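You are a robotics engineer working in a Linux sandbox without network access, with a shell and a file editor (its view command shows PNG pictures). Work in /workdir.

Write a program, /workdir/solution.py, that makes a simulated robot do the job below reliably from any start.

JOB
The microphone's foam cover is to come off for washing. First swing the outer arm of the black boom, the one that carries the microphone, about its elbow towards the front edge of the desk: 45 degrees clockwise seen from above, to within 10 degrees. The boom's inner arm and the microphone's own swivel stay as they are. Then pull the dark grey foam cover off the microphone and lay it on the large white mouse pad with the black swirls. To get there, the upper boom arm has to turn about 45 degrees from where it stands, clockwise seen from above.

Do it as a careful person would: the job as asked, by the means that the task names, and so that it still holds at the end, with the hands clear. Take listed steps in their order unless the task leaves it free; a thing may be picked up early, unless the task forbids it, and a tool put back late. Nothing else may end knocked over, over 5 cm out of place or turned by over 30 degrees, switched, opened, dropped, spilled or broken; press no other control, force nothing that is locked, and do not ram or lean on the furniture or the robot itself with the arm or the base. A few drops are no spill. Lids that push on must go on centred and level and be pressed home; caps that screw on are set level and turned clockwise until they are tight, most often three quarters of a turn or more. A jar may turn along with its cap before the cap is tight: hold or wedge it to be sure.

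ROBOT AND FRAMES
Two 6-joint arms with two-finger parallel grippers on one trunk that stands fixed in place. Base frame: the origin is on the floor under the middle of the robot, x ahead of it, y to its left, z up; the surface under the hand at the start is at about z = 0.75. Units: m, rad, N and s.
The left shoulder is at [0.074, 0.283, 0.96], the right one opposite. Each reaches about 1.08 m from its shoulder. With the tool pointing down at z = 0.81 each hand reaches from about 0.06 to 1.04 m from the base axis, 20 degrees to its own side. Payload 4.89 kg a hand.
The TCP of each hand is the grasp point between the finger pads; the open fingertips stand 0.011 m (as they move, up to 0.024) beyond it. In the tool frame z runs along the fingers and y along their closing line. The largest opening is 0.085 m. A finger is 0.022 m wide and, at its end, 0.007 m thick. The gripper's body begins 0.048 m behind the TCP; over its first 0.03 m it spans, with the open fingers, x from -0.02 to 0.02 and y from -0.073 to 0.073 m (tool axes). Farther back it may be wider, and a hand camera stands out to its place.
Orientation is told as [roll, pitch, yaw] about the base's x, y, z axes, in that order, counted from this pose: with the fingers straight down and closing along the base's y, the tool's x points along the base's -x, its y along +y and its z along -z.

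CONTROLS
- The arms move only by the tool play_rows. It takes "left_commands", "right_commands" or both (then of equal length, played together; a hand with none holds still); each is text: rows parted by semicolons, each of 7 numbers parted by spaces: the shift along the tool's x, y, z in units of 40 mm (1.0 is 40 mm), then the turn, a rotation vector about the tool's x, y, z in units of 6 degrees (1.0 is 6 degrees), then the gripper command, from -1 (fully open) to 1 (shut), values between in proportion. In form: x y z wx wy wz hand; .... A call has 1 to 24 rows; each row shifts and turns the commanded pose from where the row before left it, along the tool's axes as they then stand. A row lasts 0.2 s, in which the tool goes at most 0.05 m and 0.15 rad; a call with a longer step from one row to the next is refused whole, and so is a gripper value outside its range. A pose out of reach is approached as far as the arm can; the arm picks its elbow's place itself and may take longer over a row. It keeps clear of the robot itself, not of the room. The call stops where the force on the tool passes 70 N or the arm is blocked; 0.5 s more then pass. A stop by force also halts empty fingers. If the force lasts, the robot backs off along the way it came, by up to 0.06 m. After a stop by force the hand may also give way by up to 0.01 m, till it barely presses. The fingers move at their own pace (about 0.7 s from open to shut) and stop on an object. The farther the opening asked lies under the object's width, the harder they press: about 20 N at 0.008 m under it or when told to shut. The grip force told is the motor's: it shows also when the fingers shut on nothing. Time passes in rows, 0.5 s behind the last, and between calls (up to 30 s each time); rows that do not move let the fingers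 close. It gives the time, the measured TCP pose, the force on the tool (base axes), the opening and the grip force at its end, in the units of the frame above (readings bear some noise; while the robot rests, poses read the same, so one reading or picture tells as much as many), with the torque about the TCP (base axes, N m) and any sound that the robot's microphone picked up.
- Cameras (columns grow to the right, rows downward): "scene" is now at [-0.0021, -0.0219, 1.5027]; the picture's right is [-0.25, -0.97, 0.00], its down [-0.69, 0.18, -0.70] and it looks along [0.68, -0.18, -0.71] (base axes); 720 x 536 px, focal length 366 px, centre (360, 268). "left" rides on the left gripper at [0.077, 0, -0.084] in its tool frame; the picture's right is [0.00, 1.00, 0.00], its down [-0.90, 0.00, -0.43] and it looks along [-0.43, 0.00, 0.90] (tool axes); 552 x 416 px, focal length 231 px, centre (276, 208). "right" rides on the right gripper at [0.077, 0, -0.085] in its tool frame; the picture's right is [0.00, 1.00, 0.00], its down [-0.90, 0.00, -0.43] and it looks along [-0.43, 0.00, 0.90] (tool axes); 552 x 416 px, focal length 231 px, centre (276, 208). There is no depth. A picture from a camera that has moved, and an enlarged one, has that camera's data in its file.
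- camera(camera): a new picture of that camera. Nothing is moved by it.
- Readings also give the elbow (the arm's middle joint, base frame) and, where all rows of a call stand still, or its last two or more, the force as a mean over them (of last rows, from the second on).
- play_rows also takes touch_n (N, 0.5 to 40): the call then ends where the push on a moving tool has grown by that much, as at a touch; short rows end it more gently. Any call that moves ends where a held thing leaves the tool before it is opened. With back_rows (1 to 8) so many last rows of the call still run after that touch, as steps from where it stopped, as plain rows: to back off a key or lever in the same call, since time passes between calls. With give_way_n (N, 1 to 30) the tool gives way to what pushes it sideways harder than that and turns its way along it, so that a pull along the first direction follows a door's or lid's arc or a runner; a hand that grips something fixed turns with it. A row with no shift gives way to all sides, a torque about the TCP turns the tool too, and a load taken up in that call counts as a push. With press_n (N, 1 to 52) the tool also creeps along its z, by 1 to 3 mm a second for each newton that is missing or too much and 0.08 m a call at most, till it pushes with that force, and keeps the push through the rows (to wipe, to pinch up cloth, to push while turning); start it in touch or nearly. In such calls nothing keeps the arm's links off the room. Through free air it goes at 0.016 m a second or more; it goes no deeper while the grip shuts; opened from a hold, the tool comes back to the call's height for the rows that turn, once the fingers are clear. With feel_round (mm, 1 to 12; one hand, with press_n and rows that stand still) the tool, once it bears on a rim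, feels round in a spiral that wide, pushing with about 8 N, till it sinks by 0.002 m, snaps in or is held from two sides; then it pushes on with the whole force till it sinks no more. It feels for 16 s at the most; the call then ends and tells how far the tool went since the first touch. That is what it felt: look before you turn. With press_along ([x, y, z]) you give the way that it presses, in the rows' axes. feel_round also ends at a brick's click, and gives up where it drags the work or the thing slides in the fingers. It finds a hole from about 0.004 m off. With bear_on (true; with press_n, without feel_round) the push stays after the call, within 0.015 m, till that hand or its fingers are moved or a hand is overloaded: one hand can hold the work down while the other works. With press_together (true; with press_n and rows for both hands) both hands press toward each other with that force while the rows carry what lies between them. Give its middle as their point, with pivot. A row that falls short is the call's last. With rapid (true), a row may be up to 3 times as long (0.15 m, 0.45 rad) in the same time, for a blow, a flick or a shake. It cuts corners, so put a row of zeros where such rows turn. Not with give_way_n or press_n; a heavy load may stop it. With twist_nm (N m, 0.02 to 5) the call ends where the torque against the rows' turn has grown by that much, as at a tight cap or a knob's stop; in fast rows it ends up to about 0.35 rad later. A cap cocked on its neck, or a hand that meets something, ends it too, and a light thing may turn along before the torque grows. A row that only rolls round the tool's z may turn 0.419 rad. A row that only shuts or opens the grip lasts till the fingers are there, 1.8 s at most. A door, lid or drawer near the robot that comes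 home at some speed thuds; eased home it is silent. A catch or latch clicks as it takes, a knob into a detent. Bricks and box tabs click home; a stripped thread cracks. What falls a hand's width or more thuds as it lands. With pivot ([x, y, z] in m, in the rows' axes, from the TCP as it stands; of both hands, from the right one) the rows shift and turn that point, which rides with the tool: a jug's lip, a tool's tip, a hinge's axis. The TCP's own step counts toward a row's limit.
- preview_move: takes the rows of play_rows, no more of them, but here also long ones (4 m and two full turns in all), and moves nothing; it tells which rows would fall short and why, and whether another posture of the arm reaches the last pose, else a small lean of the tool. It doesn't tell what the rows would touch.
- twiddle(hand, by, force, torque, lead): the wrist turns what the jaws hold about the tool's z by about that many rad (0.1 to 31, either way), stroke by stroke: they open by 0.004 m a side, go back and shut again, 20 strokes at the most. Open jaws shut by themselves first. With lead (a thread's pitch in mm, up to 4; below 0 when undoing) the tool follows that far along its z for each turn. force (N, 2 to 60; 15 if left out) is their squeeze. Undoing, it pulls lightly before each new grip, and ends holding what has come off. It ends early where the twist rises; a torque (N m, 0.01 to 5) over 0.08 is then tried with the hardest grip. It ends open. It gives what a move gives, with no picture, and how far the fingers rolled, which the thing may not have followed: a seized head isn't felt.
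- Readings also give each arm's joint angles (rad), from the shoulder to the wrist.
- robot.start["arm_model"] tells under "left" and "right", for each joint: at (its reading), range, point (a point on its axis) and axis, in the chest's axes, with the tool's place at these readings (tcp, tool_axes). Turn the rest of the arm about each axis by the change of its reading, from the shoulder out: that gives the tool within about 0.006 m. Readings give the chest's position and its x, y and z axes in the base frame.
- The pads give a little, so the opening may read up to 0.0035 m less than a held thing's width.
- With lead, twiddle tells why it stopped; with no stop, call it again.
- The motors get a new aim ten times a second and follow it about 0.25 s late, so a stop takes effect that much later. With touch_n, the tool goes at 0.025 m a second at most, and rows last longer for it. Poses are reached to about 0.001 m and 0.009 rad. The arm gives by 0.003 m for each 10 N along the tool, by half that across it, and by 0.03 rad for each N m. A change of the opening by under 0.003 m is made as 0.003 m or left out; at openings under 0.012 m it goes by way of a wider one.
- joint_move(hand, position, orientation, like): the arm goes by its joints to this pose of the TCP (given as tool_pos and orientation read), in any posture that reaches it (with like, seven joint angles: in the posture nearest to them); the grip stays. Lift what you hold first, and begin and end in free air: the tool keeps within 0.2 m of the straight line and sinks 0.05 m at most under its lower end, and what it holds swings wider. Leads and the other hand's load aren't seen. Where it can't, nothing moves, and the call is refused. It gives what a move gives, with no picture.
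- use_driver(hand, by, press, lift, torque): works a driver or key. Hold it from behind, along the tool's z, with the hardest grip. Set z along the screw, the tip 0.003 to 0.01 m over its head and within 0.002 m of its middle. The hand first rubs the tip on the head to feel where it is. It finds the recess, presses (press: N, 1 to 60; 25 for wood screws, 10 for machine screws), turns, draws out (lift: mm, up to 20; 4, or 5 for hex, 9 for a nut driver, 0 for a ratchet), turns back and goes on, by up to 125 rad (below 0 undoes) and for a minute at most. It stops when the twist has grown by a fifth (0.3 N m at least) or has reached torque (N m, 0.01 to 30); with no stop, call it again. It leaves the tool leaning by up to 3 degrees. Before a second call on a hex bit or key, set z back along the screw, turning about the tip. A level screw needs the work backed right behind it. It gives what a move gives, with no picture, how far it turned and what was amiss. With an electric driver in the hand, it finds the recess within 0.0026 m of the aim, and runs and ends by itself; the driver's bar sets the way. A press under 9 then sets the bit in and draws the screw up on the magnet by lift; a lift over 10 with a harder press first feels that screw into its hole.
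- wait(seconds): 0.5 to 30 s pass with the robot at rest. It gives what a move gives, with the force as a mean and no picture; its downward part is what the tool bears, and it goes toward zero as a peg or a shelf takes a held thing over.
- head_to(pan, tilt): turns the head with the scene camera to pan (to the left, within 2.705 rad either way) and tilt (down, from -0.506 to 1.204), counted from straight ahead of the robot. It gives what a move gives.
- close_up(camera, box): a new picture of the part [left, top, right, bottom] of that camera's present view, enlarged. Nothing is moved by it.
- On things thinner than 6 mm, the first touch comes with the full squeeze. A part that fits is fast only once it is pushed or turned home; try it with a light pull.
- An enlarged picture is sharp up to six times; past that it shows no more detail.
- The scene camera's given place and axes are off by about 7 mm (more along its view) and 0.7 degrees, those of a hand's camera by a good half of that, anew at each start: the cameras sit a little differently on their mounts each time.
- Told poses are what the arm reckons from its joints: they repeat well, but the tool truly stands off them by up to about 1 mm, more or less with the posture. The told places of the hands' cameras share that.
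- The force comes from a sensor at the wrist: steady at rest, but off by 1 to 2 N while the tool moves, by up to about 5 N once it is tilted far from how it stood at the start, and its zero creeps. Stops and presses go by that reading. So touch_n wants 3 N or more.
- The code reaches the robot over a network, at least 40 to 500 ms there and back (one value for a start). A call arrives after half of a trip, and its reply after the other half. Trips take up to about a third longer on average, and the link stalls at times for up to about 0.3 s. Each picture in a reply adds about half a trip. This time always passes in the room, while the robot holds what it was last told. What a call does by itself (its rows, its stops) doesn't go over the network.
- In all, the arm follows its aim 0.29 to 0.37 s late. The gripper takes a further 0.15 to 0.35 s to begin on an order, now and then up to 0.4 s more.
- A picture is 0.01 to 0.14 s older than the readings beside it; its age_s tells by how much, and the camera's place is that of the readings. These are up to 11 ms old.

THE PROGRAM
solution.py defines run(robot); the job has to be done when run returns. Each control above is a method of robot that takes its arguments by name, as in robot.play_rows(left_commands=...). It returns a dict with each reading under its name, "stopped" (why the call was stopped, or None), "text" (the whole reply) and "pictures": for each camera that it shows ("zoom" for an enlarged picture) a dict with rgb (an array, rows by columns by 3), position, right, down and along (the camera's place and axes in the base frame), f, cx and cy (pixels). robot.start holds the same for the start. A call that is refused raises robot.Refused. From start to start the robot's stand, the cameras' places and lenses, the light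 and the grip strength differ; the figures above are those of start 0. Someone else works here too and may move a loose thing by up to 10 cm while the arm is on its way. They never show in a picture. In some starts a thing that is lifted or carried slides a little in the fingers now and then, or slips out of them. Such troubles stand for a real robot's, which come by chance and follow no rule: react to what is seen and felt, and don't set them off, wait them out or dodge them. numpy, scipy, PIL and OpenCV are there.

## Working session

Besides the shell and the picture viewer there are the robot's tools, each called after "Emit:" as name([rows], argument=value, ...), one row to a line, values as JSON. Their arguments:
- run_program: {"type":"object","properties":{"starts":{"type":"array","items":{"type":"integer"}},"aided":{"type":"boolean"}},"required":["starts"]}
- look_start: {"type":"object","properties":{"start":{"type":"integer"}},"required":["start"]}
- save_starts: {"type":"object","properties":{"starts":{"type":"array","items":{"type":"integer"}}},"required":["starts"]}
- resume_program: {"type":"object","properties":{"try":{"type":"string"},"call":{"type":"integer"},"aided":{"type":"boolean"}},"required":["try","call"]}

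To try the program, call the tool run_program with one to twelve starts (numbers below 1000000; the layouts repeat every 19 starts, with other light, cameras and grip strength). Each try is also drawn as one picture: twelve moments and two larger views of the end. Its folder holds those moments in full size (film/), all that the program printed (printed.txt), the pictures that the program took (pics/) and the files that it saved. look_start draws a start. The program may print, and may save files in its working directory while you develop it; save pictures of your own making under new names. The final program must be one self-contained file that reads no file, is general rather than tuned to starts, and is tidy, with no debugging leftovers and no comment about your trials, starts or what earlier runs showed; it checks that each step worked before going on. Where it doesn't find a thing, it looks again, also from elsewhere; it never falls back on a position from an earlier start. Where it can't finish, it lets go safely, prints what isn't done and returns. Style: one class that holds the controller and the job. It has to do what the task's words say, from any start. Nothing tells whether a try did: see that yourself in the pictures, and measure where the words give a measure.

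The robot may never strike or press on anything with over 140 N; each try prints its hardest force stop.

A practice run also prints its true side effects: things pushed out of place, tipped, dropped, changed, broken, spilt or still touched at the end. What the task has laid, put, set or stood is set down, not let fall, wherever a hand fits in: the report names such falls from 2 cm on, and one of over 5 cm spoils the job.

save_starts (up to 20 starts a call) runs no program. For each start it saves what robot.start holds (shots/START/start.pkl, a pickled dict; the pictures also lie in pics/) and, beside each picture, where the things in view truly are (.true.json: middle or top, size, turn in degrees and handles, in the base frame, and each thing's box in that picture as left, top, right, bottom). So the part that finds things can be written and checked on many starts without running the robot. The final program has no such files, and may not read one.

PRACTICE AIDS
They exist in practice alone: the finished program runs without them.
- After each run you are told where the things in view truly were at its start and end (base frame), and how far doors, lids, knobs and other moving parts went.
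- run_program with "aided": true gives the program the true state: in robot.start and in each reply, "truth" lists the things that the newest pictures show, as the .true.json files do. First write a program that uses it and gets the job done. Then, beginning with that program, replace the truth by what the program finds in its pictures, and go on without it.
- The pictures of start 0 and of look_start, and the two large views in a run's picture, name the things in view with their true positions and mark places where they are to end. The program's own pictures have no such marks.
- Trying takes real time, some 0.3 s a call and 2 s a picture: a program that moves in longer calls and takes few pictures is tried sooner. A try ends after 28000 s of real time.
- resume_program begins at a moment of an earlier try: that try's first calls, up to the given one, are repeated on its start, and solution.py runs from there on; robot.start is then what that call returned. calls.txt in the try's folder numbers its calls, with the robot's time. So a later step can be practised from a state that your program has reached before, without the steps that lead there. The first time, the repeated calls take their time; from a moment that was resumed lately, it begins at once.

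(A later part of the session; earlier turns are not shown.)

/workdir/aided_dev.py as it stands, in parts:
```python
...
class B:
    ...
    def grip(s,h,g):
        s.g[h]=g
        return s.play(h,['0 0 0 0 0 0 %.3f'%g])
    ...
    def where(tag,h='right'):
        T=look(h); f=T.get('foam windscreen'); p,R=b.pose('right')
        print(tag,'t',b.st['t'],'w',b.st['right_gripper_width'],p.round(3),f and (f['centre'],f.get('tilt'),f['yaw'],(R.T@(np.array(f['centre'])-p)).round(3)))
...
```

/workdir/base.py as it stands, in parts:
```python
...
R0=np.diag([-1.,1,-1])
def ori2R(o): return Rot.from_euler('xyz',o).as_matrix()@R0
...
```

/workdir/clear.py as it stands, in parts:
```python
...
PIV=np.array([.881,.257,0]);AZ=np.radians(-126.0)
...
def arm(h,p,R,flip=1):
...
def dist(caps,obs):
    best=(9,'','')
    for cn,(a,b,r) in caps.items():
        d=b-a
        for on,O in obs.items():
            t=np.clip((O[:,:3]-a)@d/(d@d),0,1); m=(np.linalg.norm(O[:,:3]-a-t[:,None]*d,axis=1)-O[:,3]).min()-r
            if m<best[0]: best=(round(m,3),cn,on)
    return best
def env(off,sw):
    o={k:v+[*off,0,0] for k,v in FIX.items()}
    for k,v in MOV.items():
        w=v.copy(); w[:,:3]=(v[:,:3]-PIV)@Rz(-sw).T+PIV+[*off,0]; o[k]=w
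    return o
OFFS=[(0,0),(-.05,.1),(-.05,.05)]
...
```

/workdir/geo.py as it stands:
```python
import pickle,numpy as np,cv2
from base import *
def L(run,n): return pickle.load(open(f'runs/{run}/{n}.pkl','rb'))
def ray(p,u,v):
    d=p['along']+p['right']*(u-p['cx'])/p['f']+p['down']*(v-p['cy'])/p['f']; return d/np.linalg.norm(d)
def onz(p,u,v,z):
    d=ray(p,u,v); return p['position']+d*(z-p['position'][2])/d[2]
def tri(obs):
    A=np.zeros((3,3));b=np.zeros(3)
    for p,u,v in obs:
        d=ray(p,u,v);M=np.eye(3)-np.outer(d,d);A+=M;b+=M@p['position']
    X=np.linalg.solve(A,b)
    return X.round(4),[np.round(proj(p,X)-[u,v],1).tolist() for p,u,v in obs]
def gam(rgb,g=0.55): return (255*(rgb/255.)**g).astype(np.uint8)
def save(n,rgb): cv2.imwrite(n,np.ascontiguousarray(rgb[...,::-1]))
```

View /workdir/pics/m1.png

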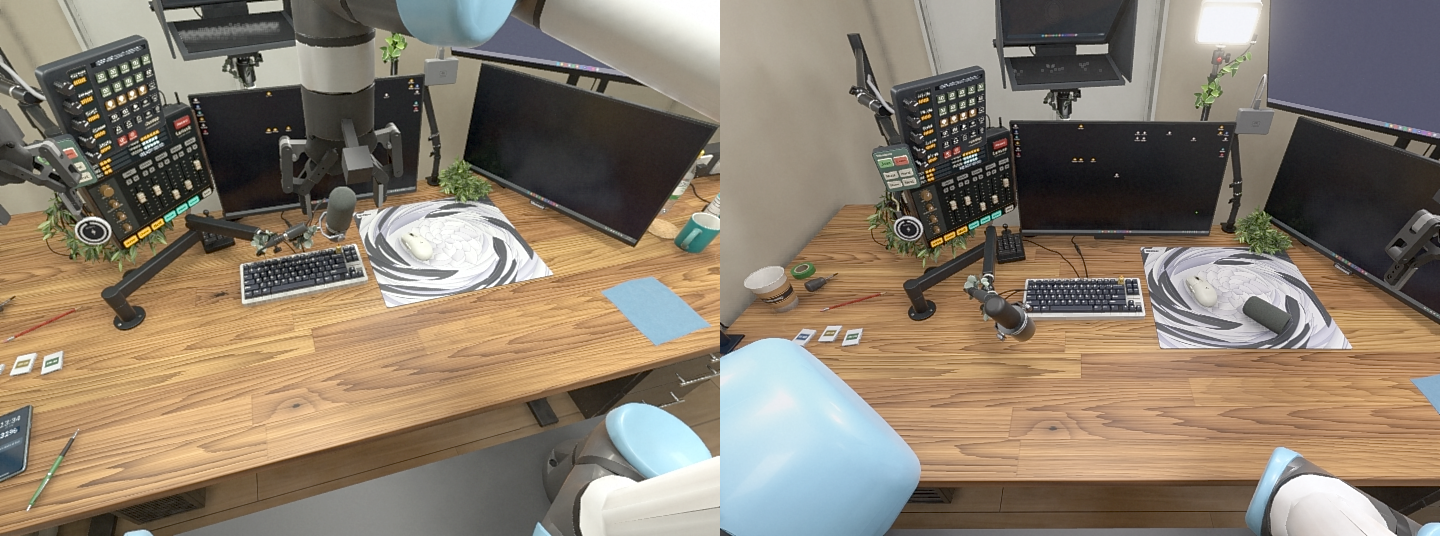

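View /workdir/runs/006_start3/film.png

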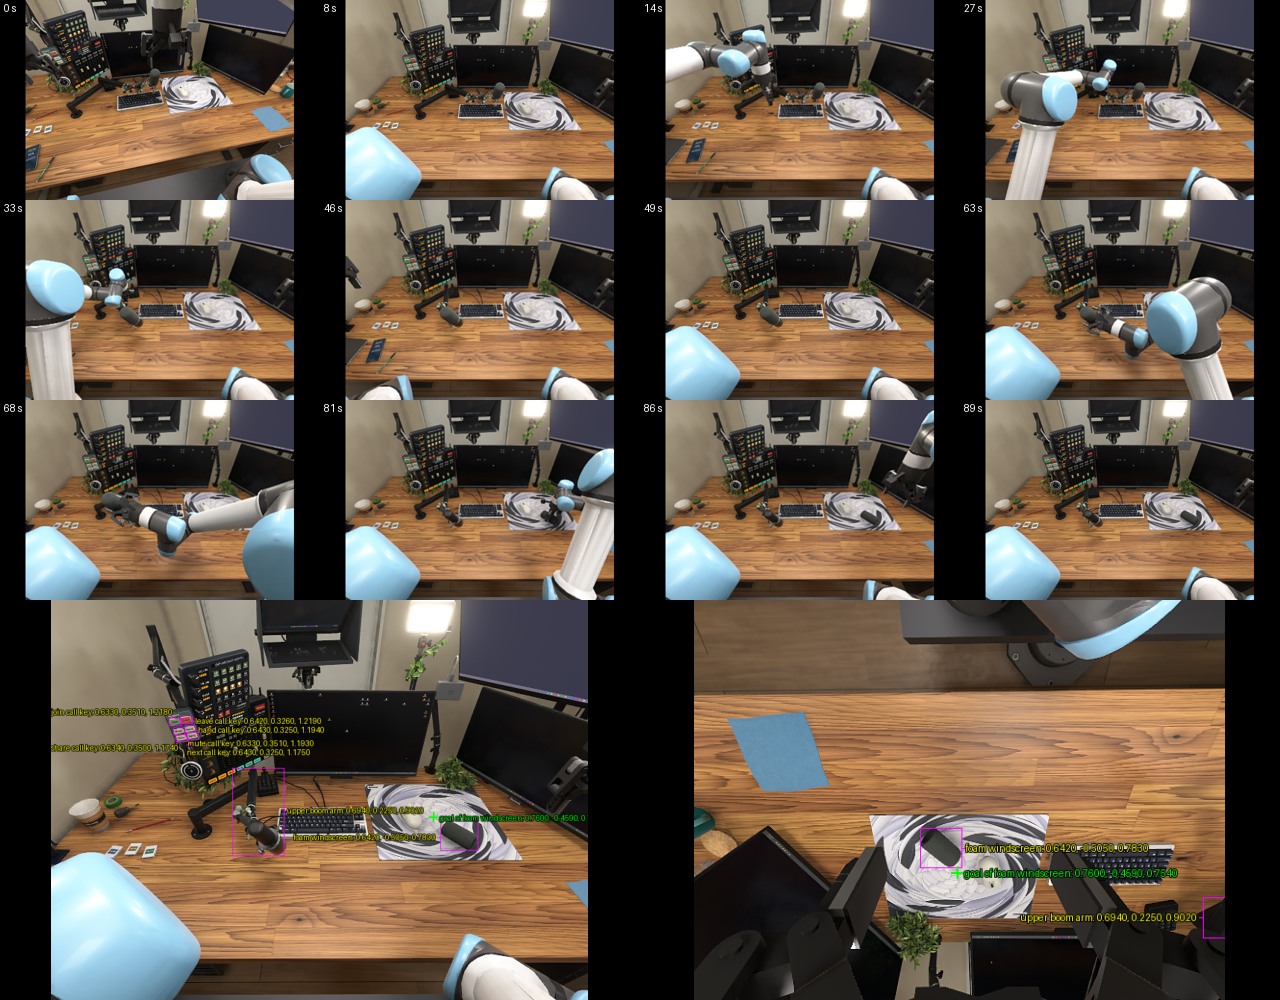

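```bash
cd /workdir && cat > t7.py <<'EOF'
from clear import *
from base import barpose as bp, ori2R, R0
def path(way,off,sw,skip=()):
    E=env(off,sw); out=[]
    for (p,R),(q,Q) in zip(way[:-1],way[1:]):
        rv=Rot.from_matrix(Q@R.T).as_rotvec(); best=(9,)
        for t in np.linspace(0,1,9):
            A=arm('left',p+(q-p)*t,Rot.from_rotvec(rv*t).as_matrix()@R)
            d=dist(A[0],E) if A else (-9,'','')
            if d[0]<best[0]: best=d
        out.append('%.3f %s/%s'%best)
    return out
for sw in (0,15,30,45,55):
  for off in OFFS[:2]:
    p,R=bp(PIV+[*off,0],AZ-np.radians(sw))
    way=[(np.array([.33,.42,1.25]),ori2R([0,0,-1.5])),(p+[-.32,0,.27],R),(p+[-.18,-.05,.21],R),(p+[-.10,-.04,.14],R),(p-.1*R[:,2],R),(p,R)]
    print(sw,off,path(way,off,np.radians(sw)))
EOF
python3 t7.py
```

```text
0 (0, 0) ['0.177 cam/dials', '0.121 w1/dials', '0.078 w1/call', '0.061 w1/deck', '0.047 fore/call']
0 (-0.05, 0.1) ['0.176 cam/dials', '0.140 w1/dials', '0.092 w1/call', '0.075 w1/call', '0.059 cam/mixer']
15 (0, 0) ['0.184 cam/call', '0.125 body/foam', '0.075 w1/call', '0.032 w1/call', '0.022 w1/call']
15 (-0.05, 0.1) ['0.184 cam/call', '0.125 body/foam', '0.097 w1/call', '0.050 w1/call', '0.041 w1/call']
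30 (0, 0) ['0.167 body/foam', '0.107 body/foam', '0.090 w1/call', '0.041 w1/call', '0.033 w1/call']
30 (-0.05, 0.1) ['0.167 body/foam', '0.107 body/foam', '0.096 cam/deck', '0.064 cam/deck', '0.058 w1/call']
45 (0, 0) ['0.140 body/foam', '0.103 body/foam', '0.076 body/call', '0.041 cam/deck', '0.041 cam/deck']
45 (-0.05, 0.1) ['0.140 body/foam', '0.103 body/foam', '0.076 body/call', '0.041 cam/deck', '0.037 w2/foam']
55 (0, 0) ['0.138 body/foam', '0.089 cam/call', '0.055 body/call', '0.016 w3/call', '0.016 w3/call']
55 (-0.05, 0.1) ['0.138 body/foam', '0.089 cam/call', '0.055 body/call', '0.016 w3/call', '0.016 w3/call']
```

```bash
cd /workdir && cat > solution.py <<'EOF'
"""Swing the microphone boom's outer arm, pull the foam cover off and lay it on the mouse pad."""

import cv2
import numpy as np
from scipy.ndimage import map_coordinates
from scipy.optimize import least_squares
from scipy.spatial.transform import Rotation

UP = np.array([0.0, 0.0, 1.0])
DESK = 0.75
SWING = np.radians(45)

# Shapes, in metres. A boom is [foot x, foot y, foot z, inner arm's heading, outer arm's heading].
INNER_LENGTH, OUTER_LENGTH = 0.2668, 0.2215
COVER_RADIUS, COVER_LENGTH = 0.03, 0.11
COVER_PROFILE = [(-0.055, 0.0306)] + [(0.0362 + 0.017 * np.sin(t), 0.0129 + 0.017 * np.cos(t))
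                                      for t in np.linspace(0, np.pi / 2, 6)]
COVER_ON_ARM = np.array([0.44, 0.044, 0.261])  # from under the elbow: along the outer arm, to its left, up
MIC_LEAN = np.array([0.338, -0.319, 1.0])
PAD_SIZE, PAD_THICKNESS = np.array([0.42, 0.49]), 0.004

# How far off a first guess may be, and the shrinking distances at which edges are sought.
BOOM_SPREAD = np.array([0.03, 0.03, 0.003, 0.08, 0.1])
MIC_SPREAD = np.array([0.02, 0.02, 0.01, 0.1, 0.1])
MOUNT_SPREAD = np.array([0.003, 0.003, 0.005, 0.006, 0.006, 0.006])
REACHES = (0.03, 0.02, 0.01, 0.005, 0.003)

CELL = 0.005
DESK_GRID = np.stack(np.meshgrid(np.arange(0.1, 1.2, CELL), np.arange(-1.0, 1.0, CELL), indexing="ij"), axis=-1)

OPEN, SHUT = -1, 1
PARK = {"left": np.array([0.33, 0.42, 1.25]), "right": np.array([0.33, -0.42, 1.25])}
HEAD_POSES = ((0.0, 0.72), (-0.4, 0.8), (0.4, 0.8), (0.0, 1.0))


class Failure(Exception):
    """A step did not work."""


# Geometry

def turn(vector):
    return Rotation.from_rotvec(vector).as_matrix()


def heading(angle):
    return np.stack([np.cos(angle), np.sin(angle), np.zeros_like(angle)], axis=-1)


def unit(vector):
    return vector / np.linalg.norm(vector, axis=-1, keepdims=True)


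def wrapped(angle):
    return (angle + np.pi) % (2 * np.pi) - np.pi


def ramp(value, zero, one):
    return np.clip((value - zero) / (one - zero), 0, 1)


def tool_axes(fingers, camera_side):
    """The tool's axes, with its z along `fingers` and its x, where the camera rides, towards `camera_side`."""
    z = unit(fingers)
    y = unit(np.cross(z, camera_side))
    return np.stack([np.cross(y, z), y, z], axis=1)


def pointing_down(yaw):
    return tool_axes(-UP, -heading(yaw))


def between(start, end, step, turn_step):
    """Evenly spaced poses that lead from one pose to another."""
    shift, swing = end[0] - start[0], Rotation.from_matrix(end[1] @ start[1].T).as_rotvec()
    count = int(np.ceil(max(np.linalg.norm(shift) / step, np.linalg.norm(swing) / turn_step, 1)))
    return [(start[0] + share * shift, turn(share * swing) @ start[1]) for share in np.arange(1, count + 1) / count]


# Models: lists of convex parts, each given by its corner points

def lathe(origin, axis, profile):
    side = unit(np.cross(axis, [0.6, 0.8, 0.0] if abs(axis[2]) > 0.5 else UP))
    angles = np.linspace(0, 2 * np.pi, 32, endpoint=False)
    ring = np.outer(np.cos(angles), side) + np.outer(np.sin(angles), np.cross(axis, side))
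    return np.vstack([origin + height * axis + radius * ring for height, radius in profile])


def beam(start, end, width, height, corner=0.004):
    side = unit(np.cross(UP, end - start))
    top = np.cross(unit(end - start), side)
    section = [i * (width / 2 - a * corner) * side + j * (height / 2 - b * corner) * top
               for i in (-1, 1) for j in (-1, 1) for a, b in ((0, 1), (0.3, 0.3), (1, 0))]
    return np.vstack([start + section, end + section])


def under_elbow(boom):
    return boom[:3] + INNER_LENGTH * heading(boom[3])


def on_arm(angle, vector):
    return vector[0] * heading(angle) + vector[1] * heading(angle + np.pi / 2) + vector[2] * UP


def outer_arm(angle, length):
    """The outer arm's middle line at this length from the elbow, counted from the desk under the elbow."""
    return on_arm(angle, (length, 0.0, 0.1305 + 0.085 * length))


def boom_parts(boom):
    foot, elbow = boom[:3], under_elbow(boom)
    return [lathe(foot, UP, [(0.0, 0.0365), (0.0085, 0.0365)]),
            lathe(foot, UP, [(0.005, 0.0176), (0.1086, 0.0176)]),
            beam(foot + 0.0885 * UP, elbow + 0.0885 * UP, 0.0257, 0.0345),
            lathe(elbow, UP, [(0.07, 0.0142), (0.147, 0.0142)]),
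            beam(elbow + outer_arm(boom[4], 0.0), elbow + outer_arm(boom[4], OUTER_LENGTH), 0.025, 0.0362)]


def mic_on(boom):
    """A microphone is [its cover's middle (3), its axis's run in x and in y per rise]."""
    return np.concatenate([under_elbow(boom) + on_arm(boom[4], COVER_ON_ARM), on_arm(boom[4], MIC_LEAN)[:2]])


def mic_axis(mic):
    return unit(np.array([mic[3], mic[4], 1.0]))


def mic_parts(mic):
    return [lathe(mic[:3], mic_axis(mic), COVER_PROFILE),
            lathe(mic[:3], mic_axis(mic), [(-0.06, 0.0257), (-0.126, 0.0257)])]


# Pictures

def make_view(picture, camera):
    """A picture with its camera's data and the maps that the searches work on."""
    rgb = cv2.GaussianBlur(picture["rgb"].astype(np.float32), (0, 0), 0.7)
    red, green, blue = rgb.transpose(2, 0, 1)
    axes = np.stack([picture["right"], picture["down"], picture["along"]], axis=1)
    return dict(camera=camera, rgb=rgb,
                light=np.log(red + 12) + (red - blue) / (red + blue + 30),
                wood=ramp((red - blue) / (red + blue + 10), 0.14, 0.25) * ramp(red - green, 8, 18) * ramp(red, 45, 70),
                dark=ramp(np.maximum(red, green), 120, 90) * ramp(red - blue, 34, 20),
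                position=np.array(picture["position"]), axes=Rotation.from_matrix(axes).as_matrix(),
                f=picture["f"], centre=np.array([picture["cx"], picture["cy"]]) - 0.5)


def remounted(view, mount):
    return dict(view, position=view["position"] + view["axes"] @ mount[:3], axes=view["axes"] @ turn(mount[3:]))


def project(view, points):
    local = (points - view["position"]) @ view["axes"]
    depth = np.maximum(local[..., 2], 1e-3)
    return view["centre"] + view["f"] * local[..., :2] / depth[..., None], depth


def in_sight(view, pixels):
    """Inside the picture, and not behind the camera's own fingers."""
    height, width = view["light"].shape
    u, v = pixels[..., 0], pixels[..., 1]
    seen = (u > 2) & (u < width - 3) & (v > 2) & (v < height - 3)
    if view["camera"] != "scene":
        x, y = (u - view["centre"][0]) / view["f"], (v - view["centre"][1]) / view["f"]
        seen &= (y < 0.11) | ((abs(x) < 0.27) & (y < 0.56))
    return seen


def sample(image, pixels):
    return map_coordinates(image, [pixels[..., 1], pixels[..., 0]], order=1, mode="nearest")


def from_above(view, image, height):
    """One of a view's maps laid out on the desk grid at this height, and which cells were seen."""
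    pixels, _ = project(view, np.dstack([DESK_GRID, np.full(DESK_GRID.shape[:2], height)]))
    return cv2.remap(image, pixels.astype(np.float32), None, cv2.INTER_LINEAR), in_sight(view, pixels)


# Fitting a model's outline to the edges in pictures

def on_outline(points, marks):
    share = marks[:, 2:3]
    return points[marks[:, 0].astype(int)] * (1 - share) + points[marks[:, 1].astype(int)] * share


def outline(view, parts, spacing=0.005):
    """Marks on the parts' joint outline: two corner indices, the share between them, and the outward normal."""
    points = np.vstack(parts)
    pixels, depth = project(view, points)
    members = np.split(np.arange(len(points)), np.cumsum([len(part) for part in parts])[:-1])
    hulls = [own[cv2.convexHull(pixels[own].astype(np.float32), returnPoints=False)[:, 0]]
             for own in members if depth[own].min() > 0.02]
    found = [np.zeros((0, 5))]
    for hull in hulls:
        a, b = hull, np.roll(hull, -1)
        side = pixels[b] - pixels[a]
        length = np.linalg.norm(side, axis=1)
        run = np.concatenate([[0], np.cumsum(length * (depth[a] + depth[b]) / 2 / view["f"])])
        at = np.arange(spacing / 2, run[-1], spacing)
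        k = np.searchsorted(run, at) - 1
        marks = np.column_stack([a[k], b[k], (at - run[k]) / (run[k + 1] - run[k]),
                                 side[k, ::-1] * [1, -1] / length[k, None]])
        place, _ = project(view, on_outline(points, marks))
        keep = in_sight(view, place)
        for other in hulls:
            if other is not hull:
                polygon = pixels[other].astype(np.float32)
                keep &= [cv2.pointPolygonTest(polygon, tuple(p), False) < 0 for p in place + 3 * marks[:, 3:]]
        found.append(marks[keep])
    return np.vstack(found)


def find_edges(view, parts, reach):
    """For each outline mark, the nearest strong step from dark to light within reach."""
    marks = outline(view, parts)
    place, depth = project(view, on_outline(np.vstack(parts), marks))
    scale = view["f"] / depth
    window = np.maximum(reach * scale, 2.5)[:, None]
    offsets = np.arange(-window.max(initial=3), window.max(initial=3), 0.5)
    normal = marks[:, None, 3:]
    line = place[:, None] + offsets[:, None] * normal
    step = sample(view["light"], line + 1.2 * normal) - sample(view["light"], line - 1.2 * normal)
    step *= in_sight(view, line)
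    best = np.argmax(step * np.exp(-(offsets / window) ** 2) * (abs(offsets) < window), axis=1)
    rows = np.arange(len(marks))
    around = np.clip(best[:, None] + np.arange(-3, 4), 0, len(offsets) - 1)
    mass = np.maximum(step[rows[:, None], around] - 0.5 * step[rows, best, None], 0) + 1e-9
    shift = np.sum(mass * offsets[around], axis=1) / mass.sum(axis=1)
    return dict(marks=marks, pixels=place + shift[:, None] * marks[:, 3:], shift=shift, scale=scale,
                weight=ramp(step[rows, best], 0.15, 0.55))


def support(view, parts):
    """The share of the outline that lies on an edge in the picture."""
    edges = find_edges(view, parts, 0.003)
    good = (edges["weight"] > 0.3) & (abs(edges["shift"]) < np.maximum(1.5, 0.0015 * edges["scale"]))
    return good.sum() / max(len(good), 30)


def fit_outline(model, guess, spread, views, reaches=REACHES):
    """Fit a model, and the camera's mounting error, to views of one camera. Also gives the worst view's support."""
    prior, scale = np.concatenate([guess, np.zeros(6)]), np.concatenate([spread, MOUNT_SPREAD])

    def unpack(change):
        values = prior + change * scale
        return values[:-6], [remounted(view, values[-6:]) for view in views]

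    def errors(change, found, reach):
        values, cameras = unpack(change)
        points = np.vstack(model(values))
        terms = [change]
        for view, edges in zip(cameras, found):
            place, _ = project(view, on_outline(points, edges["marks"]))
            miss = np.sum((place - edges["pixels"]) * edges["marks"][:, 3:], axis=1)
            noise = np.maximum(0.25 * reach * edges["scale"], 0.7)
            terms.append(edges["weight"] * np.sign(miss) * np.sqrt(np.log1p((miss / noise) ** 2)))
        return np.concatenate(terms)

    change = np.zeros(len(prior))
    for reach in reaches:
        values, cameras = unpack(change)
        found = [find_edges(view, model(values), reach) for view in cameras]
        change = least_squares(errors, change, args=(found, reach), max_nfev=12).x
    values, cameras = unpack(change)
    return values, min(support(view, model(values)) for view in cameras)


# Searching the whole desk

def bar_score(view, start, end, radius, count=10):
    """How much each line from start to end looks like a dark bar over the wooden desk."""
    points = start[..., None, :] + np.linspace(0, 1, count)[:, None] * (end - start)[..., None, :]
    side = unit(np.cross((end - start)[..., None, :], points - view["position"]))
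    core = np.min([sample(view["dark"], project(view, points + k * radius * side)[0]) for k in (-0.5, 0, 0.5)], axis=0)
    flanks = [project(view, points + k * (radius + 0.012) * side)[0] for k in (-1, 1)]
    wood = np.mean([sample(view["wood"], flank) * in_sight(view, flank) for flank in flanks], axis=0)
    return np.mean(core * (0.2 + 0.8 * wood) * in_sight(view, project(view, points)[0]), axis=-1)


def search_boom(view):
    """The boom, sought link by link from its foot outwards; None if it is not in the view."""
    feet = np.column_stack([DESK_GRID.reshape(-1, 2), np.full(DESK_GRID[..., 0].size, DESK)])
    feet = feet[sample(view["dark"], project(view, feet)[0]) > 0.5]
    if len(feet) == 0:
        return None
    away = heading(np.arctan2(feet[:, 1] - view["position"][1], feet[:, 0] - view["position"][0]))
    post = (bar_score(view, feet + 0.03 * UP, feet + 0.07 * UP, 0.018, 4)
            + sum(bar_score(view, feet - 0.012 * way, feet + 0.012 * way, 0.036, 3)
                  for way in (away, np.cross(away, UP)))) / 3
    best = np.argsort(-post)[:300]
    feet, post = feet[best], post[best]

    angles = np.radians(np.arange(-180.0, 180.0, 2.0))
    ways = heading(angles)
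    hinges = feet[:, None] + 0.0885 * UP
    inner = post[:, None] + bar_score(view, hinges + 0.03 * ways, hinges + (INNER_LENGTH - 0.02) * ways, 0.019)
    foot, way = np.unravel_index(np.argsort(-inner, axis=None)[:100], inner.shape)

    elbows = (feet[foot] + INNER_LENGTH * ways[way])[:, None]
    mics, lean = elbows + on_arm(angles, COVER_ON_ARM), unit(on_arm(angles, MIC_LEAN))
    outer = (bar_score(view, elbows + outer_arm(angles, 0.03), elbows + outer_arm(angles, OUTER_LENGTH), 0.019)
             + 0.5 * bar_score(view, mics - 0.06 * lean, mics + 0.04 * lean, COVER_RADIUS, 6))
    unfolded = ways[way] @ ways.T > -0.8
    pick, angle = np.unravel_index(np.argmax(inner[foot, way, None] + outer * unfolded), outer.shape)
    boom = np.array([*feet[foot[pick]], angles[way[pick]], angles[angle]])
    boom, fit = fit_outline(boom_parts, boom, BOOM_SPREAD, [view], REACHES[2:])
    return boom if fit > 0.6 else None


def rectangle(size, angle, offsets):
    """Which offsets (..., 2) lie inside a turned rectangle about the origin."""
    return np.all(abs(offsets @ turn(angle * UP)[:2, :2]) < size / 2, axis=-1)


def pad_maps(view):
    """From above: how yellow each cell is, which cells are white, which are wood, and which were seen."""
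    rgb, seen = from_above(view, view["rgb"], DESK + PAD_THICKNESS)
    wood, _ = from_above(view, view["wood"], DESK + PAD_THICKNESS)
    red, green, blue = cv2.GaussianBlur(rgb, (0, 0), 1.2).transpose(2, 0, 1)
    white = seen & (rgb.min(axis=2) > 115) & (abs(red - blue) < 0.1 * (red + blue))
    return (green - blue) / (green + blue + 20), white, seen & (wood > 0.5), seen


def search_pad(view):
    """The mouse pad, a mostly white rectangle with wood round it, as (middle, heading); None if it is not in the view."""
    _, white, wood, _ = pad_maps(view)
    reach = np.arange(-72, 73) * CELL
    offsets = np.stack(np.meshgrid(reach, reach, indexing="ij"), axis=-1)
    best = (0.0, None)
    for angle in np.radians(np.arange(-90, 90, 3)):
        inside = rectangle(PAD_SIZE - 0.02, angle, offsets)
        rim = rectangle(PAD_SIZE + 0.05, angle, offsets) & ~rectangle(PAD_SIZE + 0.01, angle, offsets)
        white_in, wood_in, wood_round = (
            cv2.filter2D(image.astype(np.float32), -1, mask / mask.sum(), borderType=cv2.BORDER_CONSTANT)
            for image, mask in ((white, inside), (wood, inside), (wood, rim)))
        score = np.minimum(white_in, 0.5) * 2 * wood_round - 2 * wood_in
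        cell = np.unravel_index(np.argmax(score), score.shape)
        if score[cell] > best[0]:
            best = (score[cell], (DESK_GRID[cell], angle))
    return best[1] if best[0] > 0.5 else None


def on_pad(pad, points, margin=0.0):
    return rectangle(PAD_SIZE - 2 * margin, pad[1], points[..., :2] - pad[0])


def bare_pad(view, pad):
    """Which cells show the pad itself: all that lies on it or round it is yellower than its cool whites and greys."""
    yellow, white, _, seen = pad_maps(view)
    inside = on_pad(pad, DESK_GRID)
    return inside & seen & (yellow < np.median(yellow[inside & white]) + 0.022)


def free_spot(pad, bare):
    """A spot near the pad's middle with room round it; None if the pad is full."""
    bare = cv2.medianBlur(bare.astype(np.uint8), 5)
    room = cv2.distanceTransform(bare, cv2.DIST_L2, 5) * CELL
    score = np.minimum(room, 0.11) - 0.2 * np.linalg.norm(DESK_GRID - pad[0] + [0.06, 0.0], axis=-1)
    cell = np.unravel_index(np.argmax(np.where(room > 0.065, score, -1)), score.shape)
    return np.array([*DESK_GRID[cell], DESK + PAD_THICKNESS]) if room[cell] > 0.065 else None


# Ways for the hands

def bar_grip(boom):
    """The hand across the outer arm, leaning away from the panels that hang over the elbow."""
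    along, lean = heading(boom[4]), np.radians(27)
    place = under_elbow(boom) + outer_arm(boom[4], 0.135) + 0.003 * UP
    return place, tool_axes(-np.sin(lean) * along - np.cos(lean) * UP, -along)


def way_to_bar(boom):
    """From the parking place over the microphone, then in under the hanging panels."""
    place, axes = bar_grip(boom)
    shifts = ([-0.32, 0.0, 0.27], [-0.18, -0.05, 0.21], [-0.10, -0.04, 0.14], -0.1 * axes[:, 2])
    return [(PARK["left"], pointing_down(-1.5))] + [(place + shift, axes) for shift in shifts]


def cover_grip(mic):
    """The right hand across the cover, coming from the robot's right, with its camera on top."""
    axis = mic_axis(mic)
    fingers = heading(np.radians(60))
    return mic[:3] - 0.005 * axis, tool_axes(fingers - (fingers @ axis) / axis[2] * UP, axis)


def half_raised():
    """The right hand half way between pointing down and its grip on the cover."""
    return turn(0.8 * heading(np.radians(-30))) @ pointing_down(-1.8)


def way_to_cover(mic):
    place, axes = cover_grip(mic)
    return [(np.array([0.42, -0.25, 1.15]), pointing_down(-1.3)),
            (place - 0.17 * axes[:, 2] + [0.04, -0.02, 0.095], half_raised()),
            (place - 0.11 * axes[:, 2] + 0.025 * axes[:, 0], axes)]


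class CoverRemoval:
    """The controller of the two arms and the job that they do."""

    def __init__(self, robot):
        self.robot = robot
        self.state = robot.start
        self.grip = {"left": OPEN, "right": OPEN}
        self.way_out = {"left": [], "right": []}
        self.to_do = ["swing the boom's outer arm", "lay the foam cover on the mouse pad"]

    # Controller

    def pose(self, hand):
        orientation = Rotation.from_euler("xyz", self.state[hand + "_orientation"]).as_matrix()
        return np.array(self.state[hand + "_tool_pos"]), orientation @ pointing_down(0.0)

    def width(self, hand):
        return self.state[hand + "_gripper_width"]

    def follow(self, hand, poses, **options):
        """Play one row for each pose. Gives why the robot stopped early, or None."""
        for first in range(0, len(poses), 24):
            rows, last = [], self.pose(hand)
            for pose in poses[first:first + 24]:
                shift = last[1].T @ (pose[0] - last[0]) / 0.04
                swing = Rotation.from_matrix(last[1].T @ pose[1]).as_rotvec() / np.radians(6)
                rows.append(" ".join(f"{value:.4f}" for value in (*shift, *swing, self.grip[hand])))
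                last = pose
            self.state = self.robot.play_rows(**{hand + "_commands": "; ".join(rows)}, **options)
            if self.state["stopped"]:
                return self.state["stopped"]
        return None

    def move(self, hand, pose, step=0.035, **options):
        return self.follow(hand, between(self.pose(hand), pose, step, 3 * step), **options)

    def travel(self, hand, pose):
        """Move through free air, and make sure of arriving."""
        stopped = self.move(hand, pose)
        if stopped or np.linalg.norm(self.pose(hand)[0] - pose[0]) > 0.015:
            raise Failure(f"the {hand} hand did not reach its place ({stopped or 'out of reach'})")

    def advance(self, hand, pose):
        """Travel on, and remember the way back."""
        self.way_out[hand].append(self.pose(hand))
        self.travel(hand, pose)

    def back_out(self, hand, steps):
        for _ in range(steps):
            self.travel(hand, self.way_out[hand].pop())

    def withdraw(self, hand):
        self.set_grip(hand, OPEN)
        self.back_out(hand, len(self.way_out[hand]))

    def set_grip(self, hand, command):
        self.grip[hand] = command
        self.follow(hand, [self.pose(hand)])

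    def look(self, camera):
        return make_view(self.robot.camera(camera=camera)["pictures"][camera], camera)

    def desk_views(self):
        """Views of the desk from one head pose after another, for as long as the caller asks for more."""
        for pan, tilt in HEAD_POSES:
            self.state = self.robot.head_to(pan=pan, tilt=tilt)
            yield self.look("scene")

    def search(self, finder, name):
        for view in self.desk_views():
            found = finder(view)
            if found is not None:
                return found, view
        raise Failure(f"the {name} was not found")

    # The job

    def run(self):
        try:
            self.park()
            boom = self.swing_boom()
            self.to_do.pop(0)
            self.move_cover(boom)
            self.to_do.pop(0)
            print("Done: the boom is swung and the foam cover lies on the mouse pad.")
        except (Failure, self.robot.Refused) as trouble:
            print(f"Stopped: {trouble}. Not done: {'; '.join(self.to_do)}.")
            self.withdraw("left")
            self.withdraw("right")

    def park(self):
        """Take both hands straight back from the hanging panels, then out of the head's view."""
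        for hand in ("left", "right"):
            place, axes = self.pose(hand)
            self.travel(hand, (np.array([min(place[0], PARK[hand][0]), place[1], place[2]]), axes))
            self.travel(hand, (PARK[hand], pointing_down(0.0)))

    def measure_boom(self, guess, views):
        """Add a view of the left hand's camera and fit the boom to all its views so far."""
        views.append(self.look("left"))
        boom, fit = fit_outline(boom_parts, guess, BOOM_SPREAD, views)
        if fit < 0.55:
            guess = search_boom(views[-1])
            if guess is not None:
                boom, fit = fit_outline(boom_parts, guess, BOOM_SPREAD, views)
        print("boom", boom.round(4), np.degrees(boom[3:]).round(1), round(fit, 2))
        if fit < 0.55:
            raise Failure("the left hand's camera does not see the boom")
        return boom

    def swing_boom(self):
        boom, _ = self.search(search_boom, "boom")
        views = []
        place, _ = bar_grip(boom)
        self.advance("left", (place + [-0.3, 0.05, 0.21], tool_axes(np.array([0.3, 0.0, -0.24]), -UP)))
        boom = self.measure_boom(boom, views)
        self.back_out("left", 1)
        for stage in range(5):
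            self.advance("left", way_to_bar(boom)[stage])
            if stage >= 2:
                boom = self.measure_boom(boom, views)
        goal = boom - [0, 0, 0, 0, SWING]
        self.advance_to_bar(boom)
        stopped = self.follow("left", [bar_grip(boom + share * (goal - boom)) for share in np.arange(1, 21) / 20], touch_n=15)
        self.way_out["left"][1:] = way_to_bar(goal)
        self.set_grip("left", OPEN)
        views = []
        for _ in range(2):
            self.back_out("left", 1)
            boom = self.measure_boom(goal, views)
        self.withdraw("left")
        return boom

    def advance_to_bar(self, boom):
        self.way_out["left"].append(self.pose("left"))
        if self.move("left", bar_grip(boom), 0.015, touch_n=8):
            raise Failure("the left hand met something over the boom")
        self.set_grip("left", SHUT)
        if not 0.018 < self.width("left") < 0.034:
            raise Failure("the left hand missed the boom")

    def move_cover(self, boom):
        pad, view = self.search(search_pad, "mouse pad")
        spot = free_spot(pad, bare_pad(view, pad))
        print("pad", pad, spot)
        mic, views = mic_on(boom), []
        for stage in range(3):
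            self.advance("right", way_to_cover(mic)[stage])
            if stage >= 1:
                views.append(self.look("right"))
                mic, fit = fit_outline(mic_parts, mic, MIC_SPREAD, views)
        print("mic", mic.round(4), round(fit, 2))
        place, axes = cover_grip(mic)
        self.way_out["right"].append(self.pose("right"))
        self.move("right", (place, axes), 0.015, touch_n=8)
        self.set_grip("right", SHUT)
        lifted = place + 0.14 * axes[:, 0]
        down = pointing_down(-2.4)
        low = np.array([(lifted[0] + spot[0]) / 2, lifted[1] - 0.35, DESK + 0.13])
        widths = [self.width("right")]
        for name, pose, options in (("pull", (lifted, axes), dict(touch_n=20)), ("off", (lifted + [0.06, -0.2, -0.03], half_raised()), {}),
                                    ("low", (low, down), {}), ("over", (spot + 0.11 * UP, down), {})):
            stopped = self.move("right", pose, 0.02, **options)
            widths.append(self.width("right"))
            self.look("right")
            if stopped:
                print("SLIP", name, stopped, self.state["t"], self.pose("right")[0], widths)
                self.robot.wait(seconds=2)
                self.look("right")
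                self.look("scene")
                self.way_out["right"][2:] = [(self.pose("right")[0] + 0.05 * UP, half_raised())]
                self.withdraw("right")
                self.look("scene")
                raise Failure("slip")
        self.way_out["right"][2:] = [(spot + 0.2 * UP, down)]
        stopped = self.move("right", (spot + 0.015 * UP, down), 0.01, touch_n=4)
        print("laid", stopped, self.pose("right")[0], widths, self.width("right"))
        self.look("right")
        self.set_grip("right", OPEN)
        self.back_out("right", 1)
        self.look("right")
        self.withdraw("right")
        self.look("scene")


def run(robot):
    CoverRemoval(robot).run()
EOF
cat > t8.py <<'EOF'
from solution import *
from geo import L
import time
np.set_printoptions(suppress=True,precision=3,linewidth=170)
for s in range(1,9):
    p=L(f'006_start{s}','v07'); v=make_view(p,'scene'); t=time.time(); pad=search_pad(v); t1=time.time(); b=search_boom(v)
    print(s,pad[0]-p['truth']['mouse pad surface']['top'][:2],np.degrees(pad[1]),free_spot(pad,bare_pad(v,pad))[:2]-pad[0],b,round(t1-t,1),round(time.time()-t1,1))
EOF
python3 t8.py
```

```text
1 [0.01  0.004] 0.0 [-0.065 -0.05 ] [ 0.655  0.55   0.747 -0.741 -2.956] 0.8 0.7
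2 [ 0.    -0.026] 0.0 [-0.065 -0.05 ] [ 0.64   0.473  0.748 -0.743 -2.993] 0.8 0.6
3 [0.005 0.004] 0.0 [-0.07 -0.05] [ 0.689  0.452  0.75  -0.745 -2.978] 0.8 0.7
4 [ 0.02  -0.001] 0.0 [-0.075 -0.05 ] [ 0.642  0.54   0.75  -0.732 -2.974] 0.8 0.6
5 [0.005 0.014] 0.0 [-0.065 -0.055] [ 0.641  0.506  0.748 -0.74  -2.973] 0.8 0.6
6 [ 0.01  -0.006] -3.0000000000000004 [-0.07  -0.045] [ 0.646  0.544  0.751 -0.752 -2.971] 0.8 0.6
7 [ 0.015 -0.026] -3.0000000000000004 [-0.065 -0.05 ] [ 0.658  0.48   0.748 -0.746 -2.984] 0.8 0.7
8 [-0.005 -0.001] 0.0 [-0.06 -0.05] [ 0.646  0.546  0.749 -0.762 -2.969] 0.8 0.6
```

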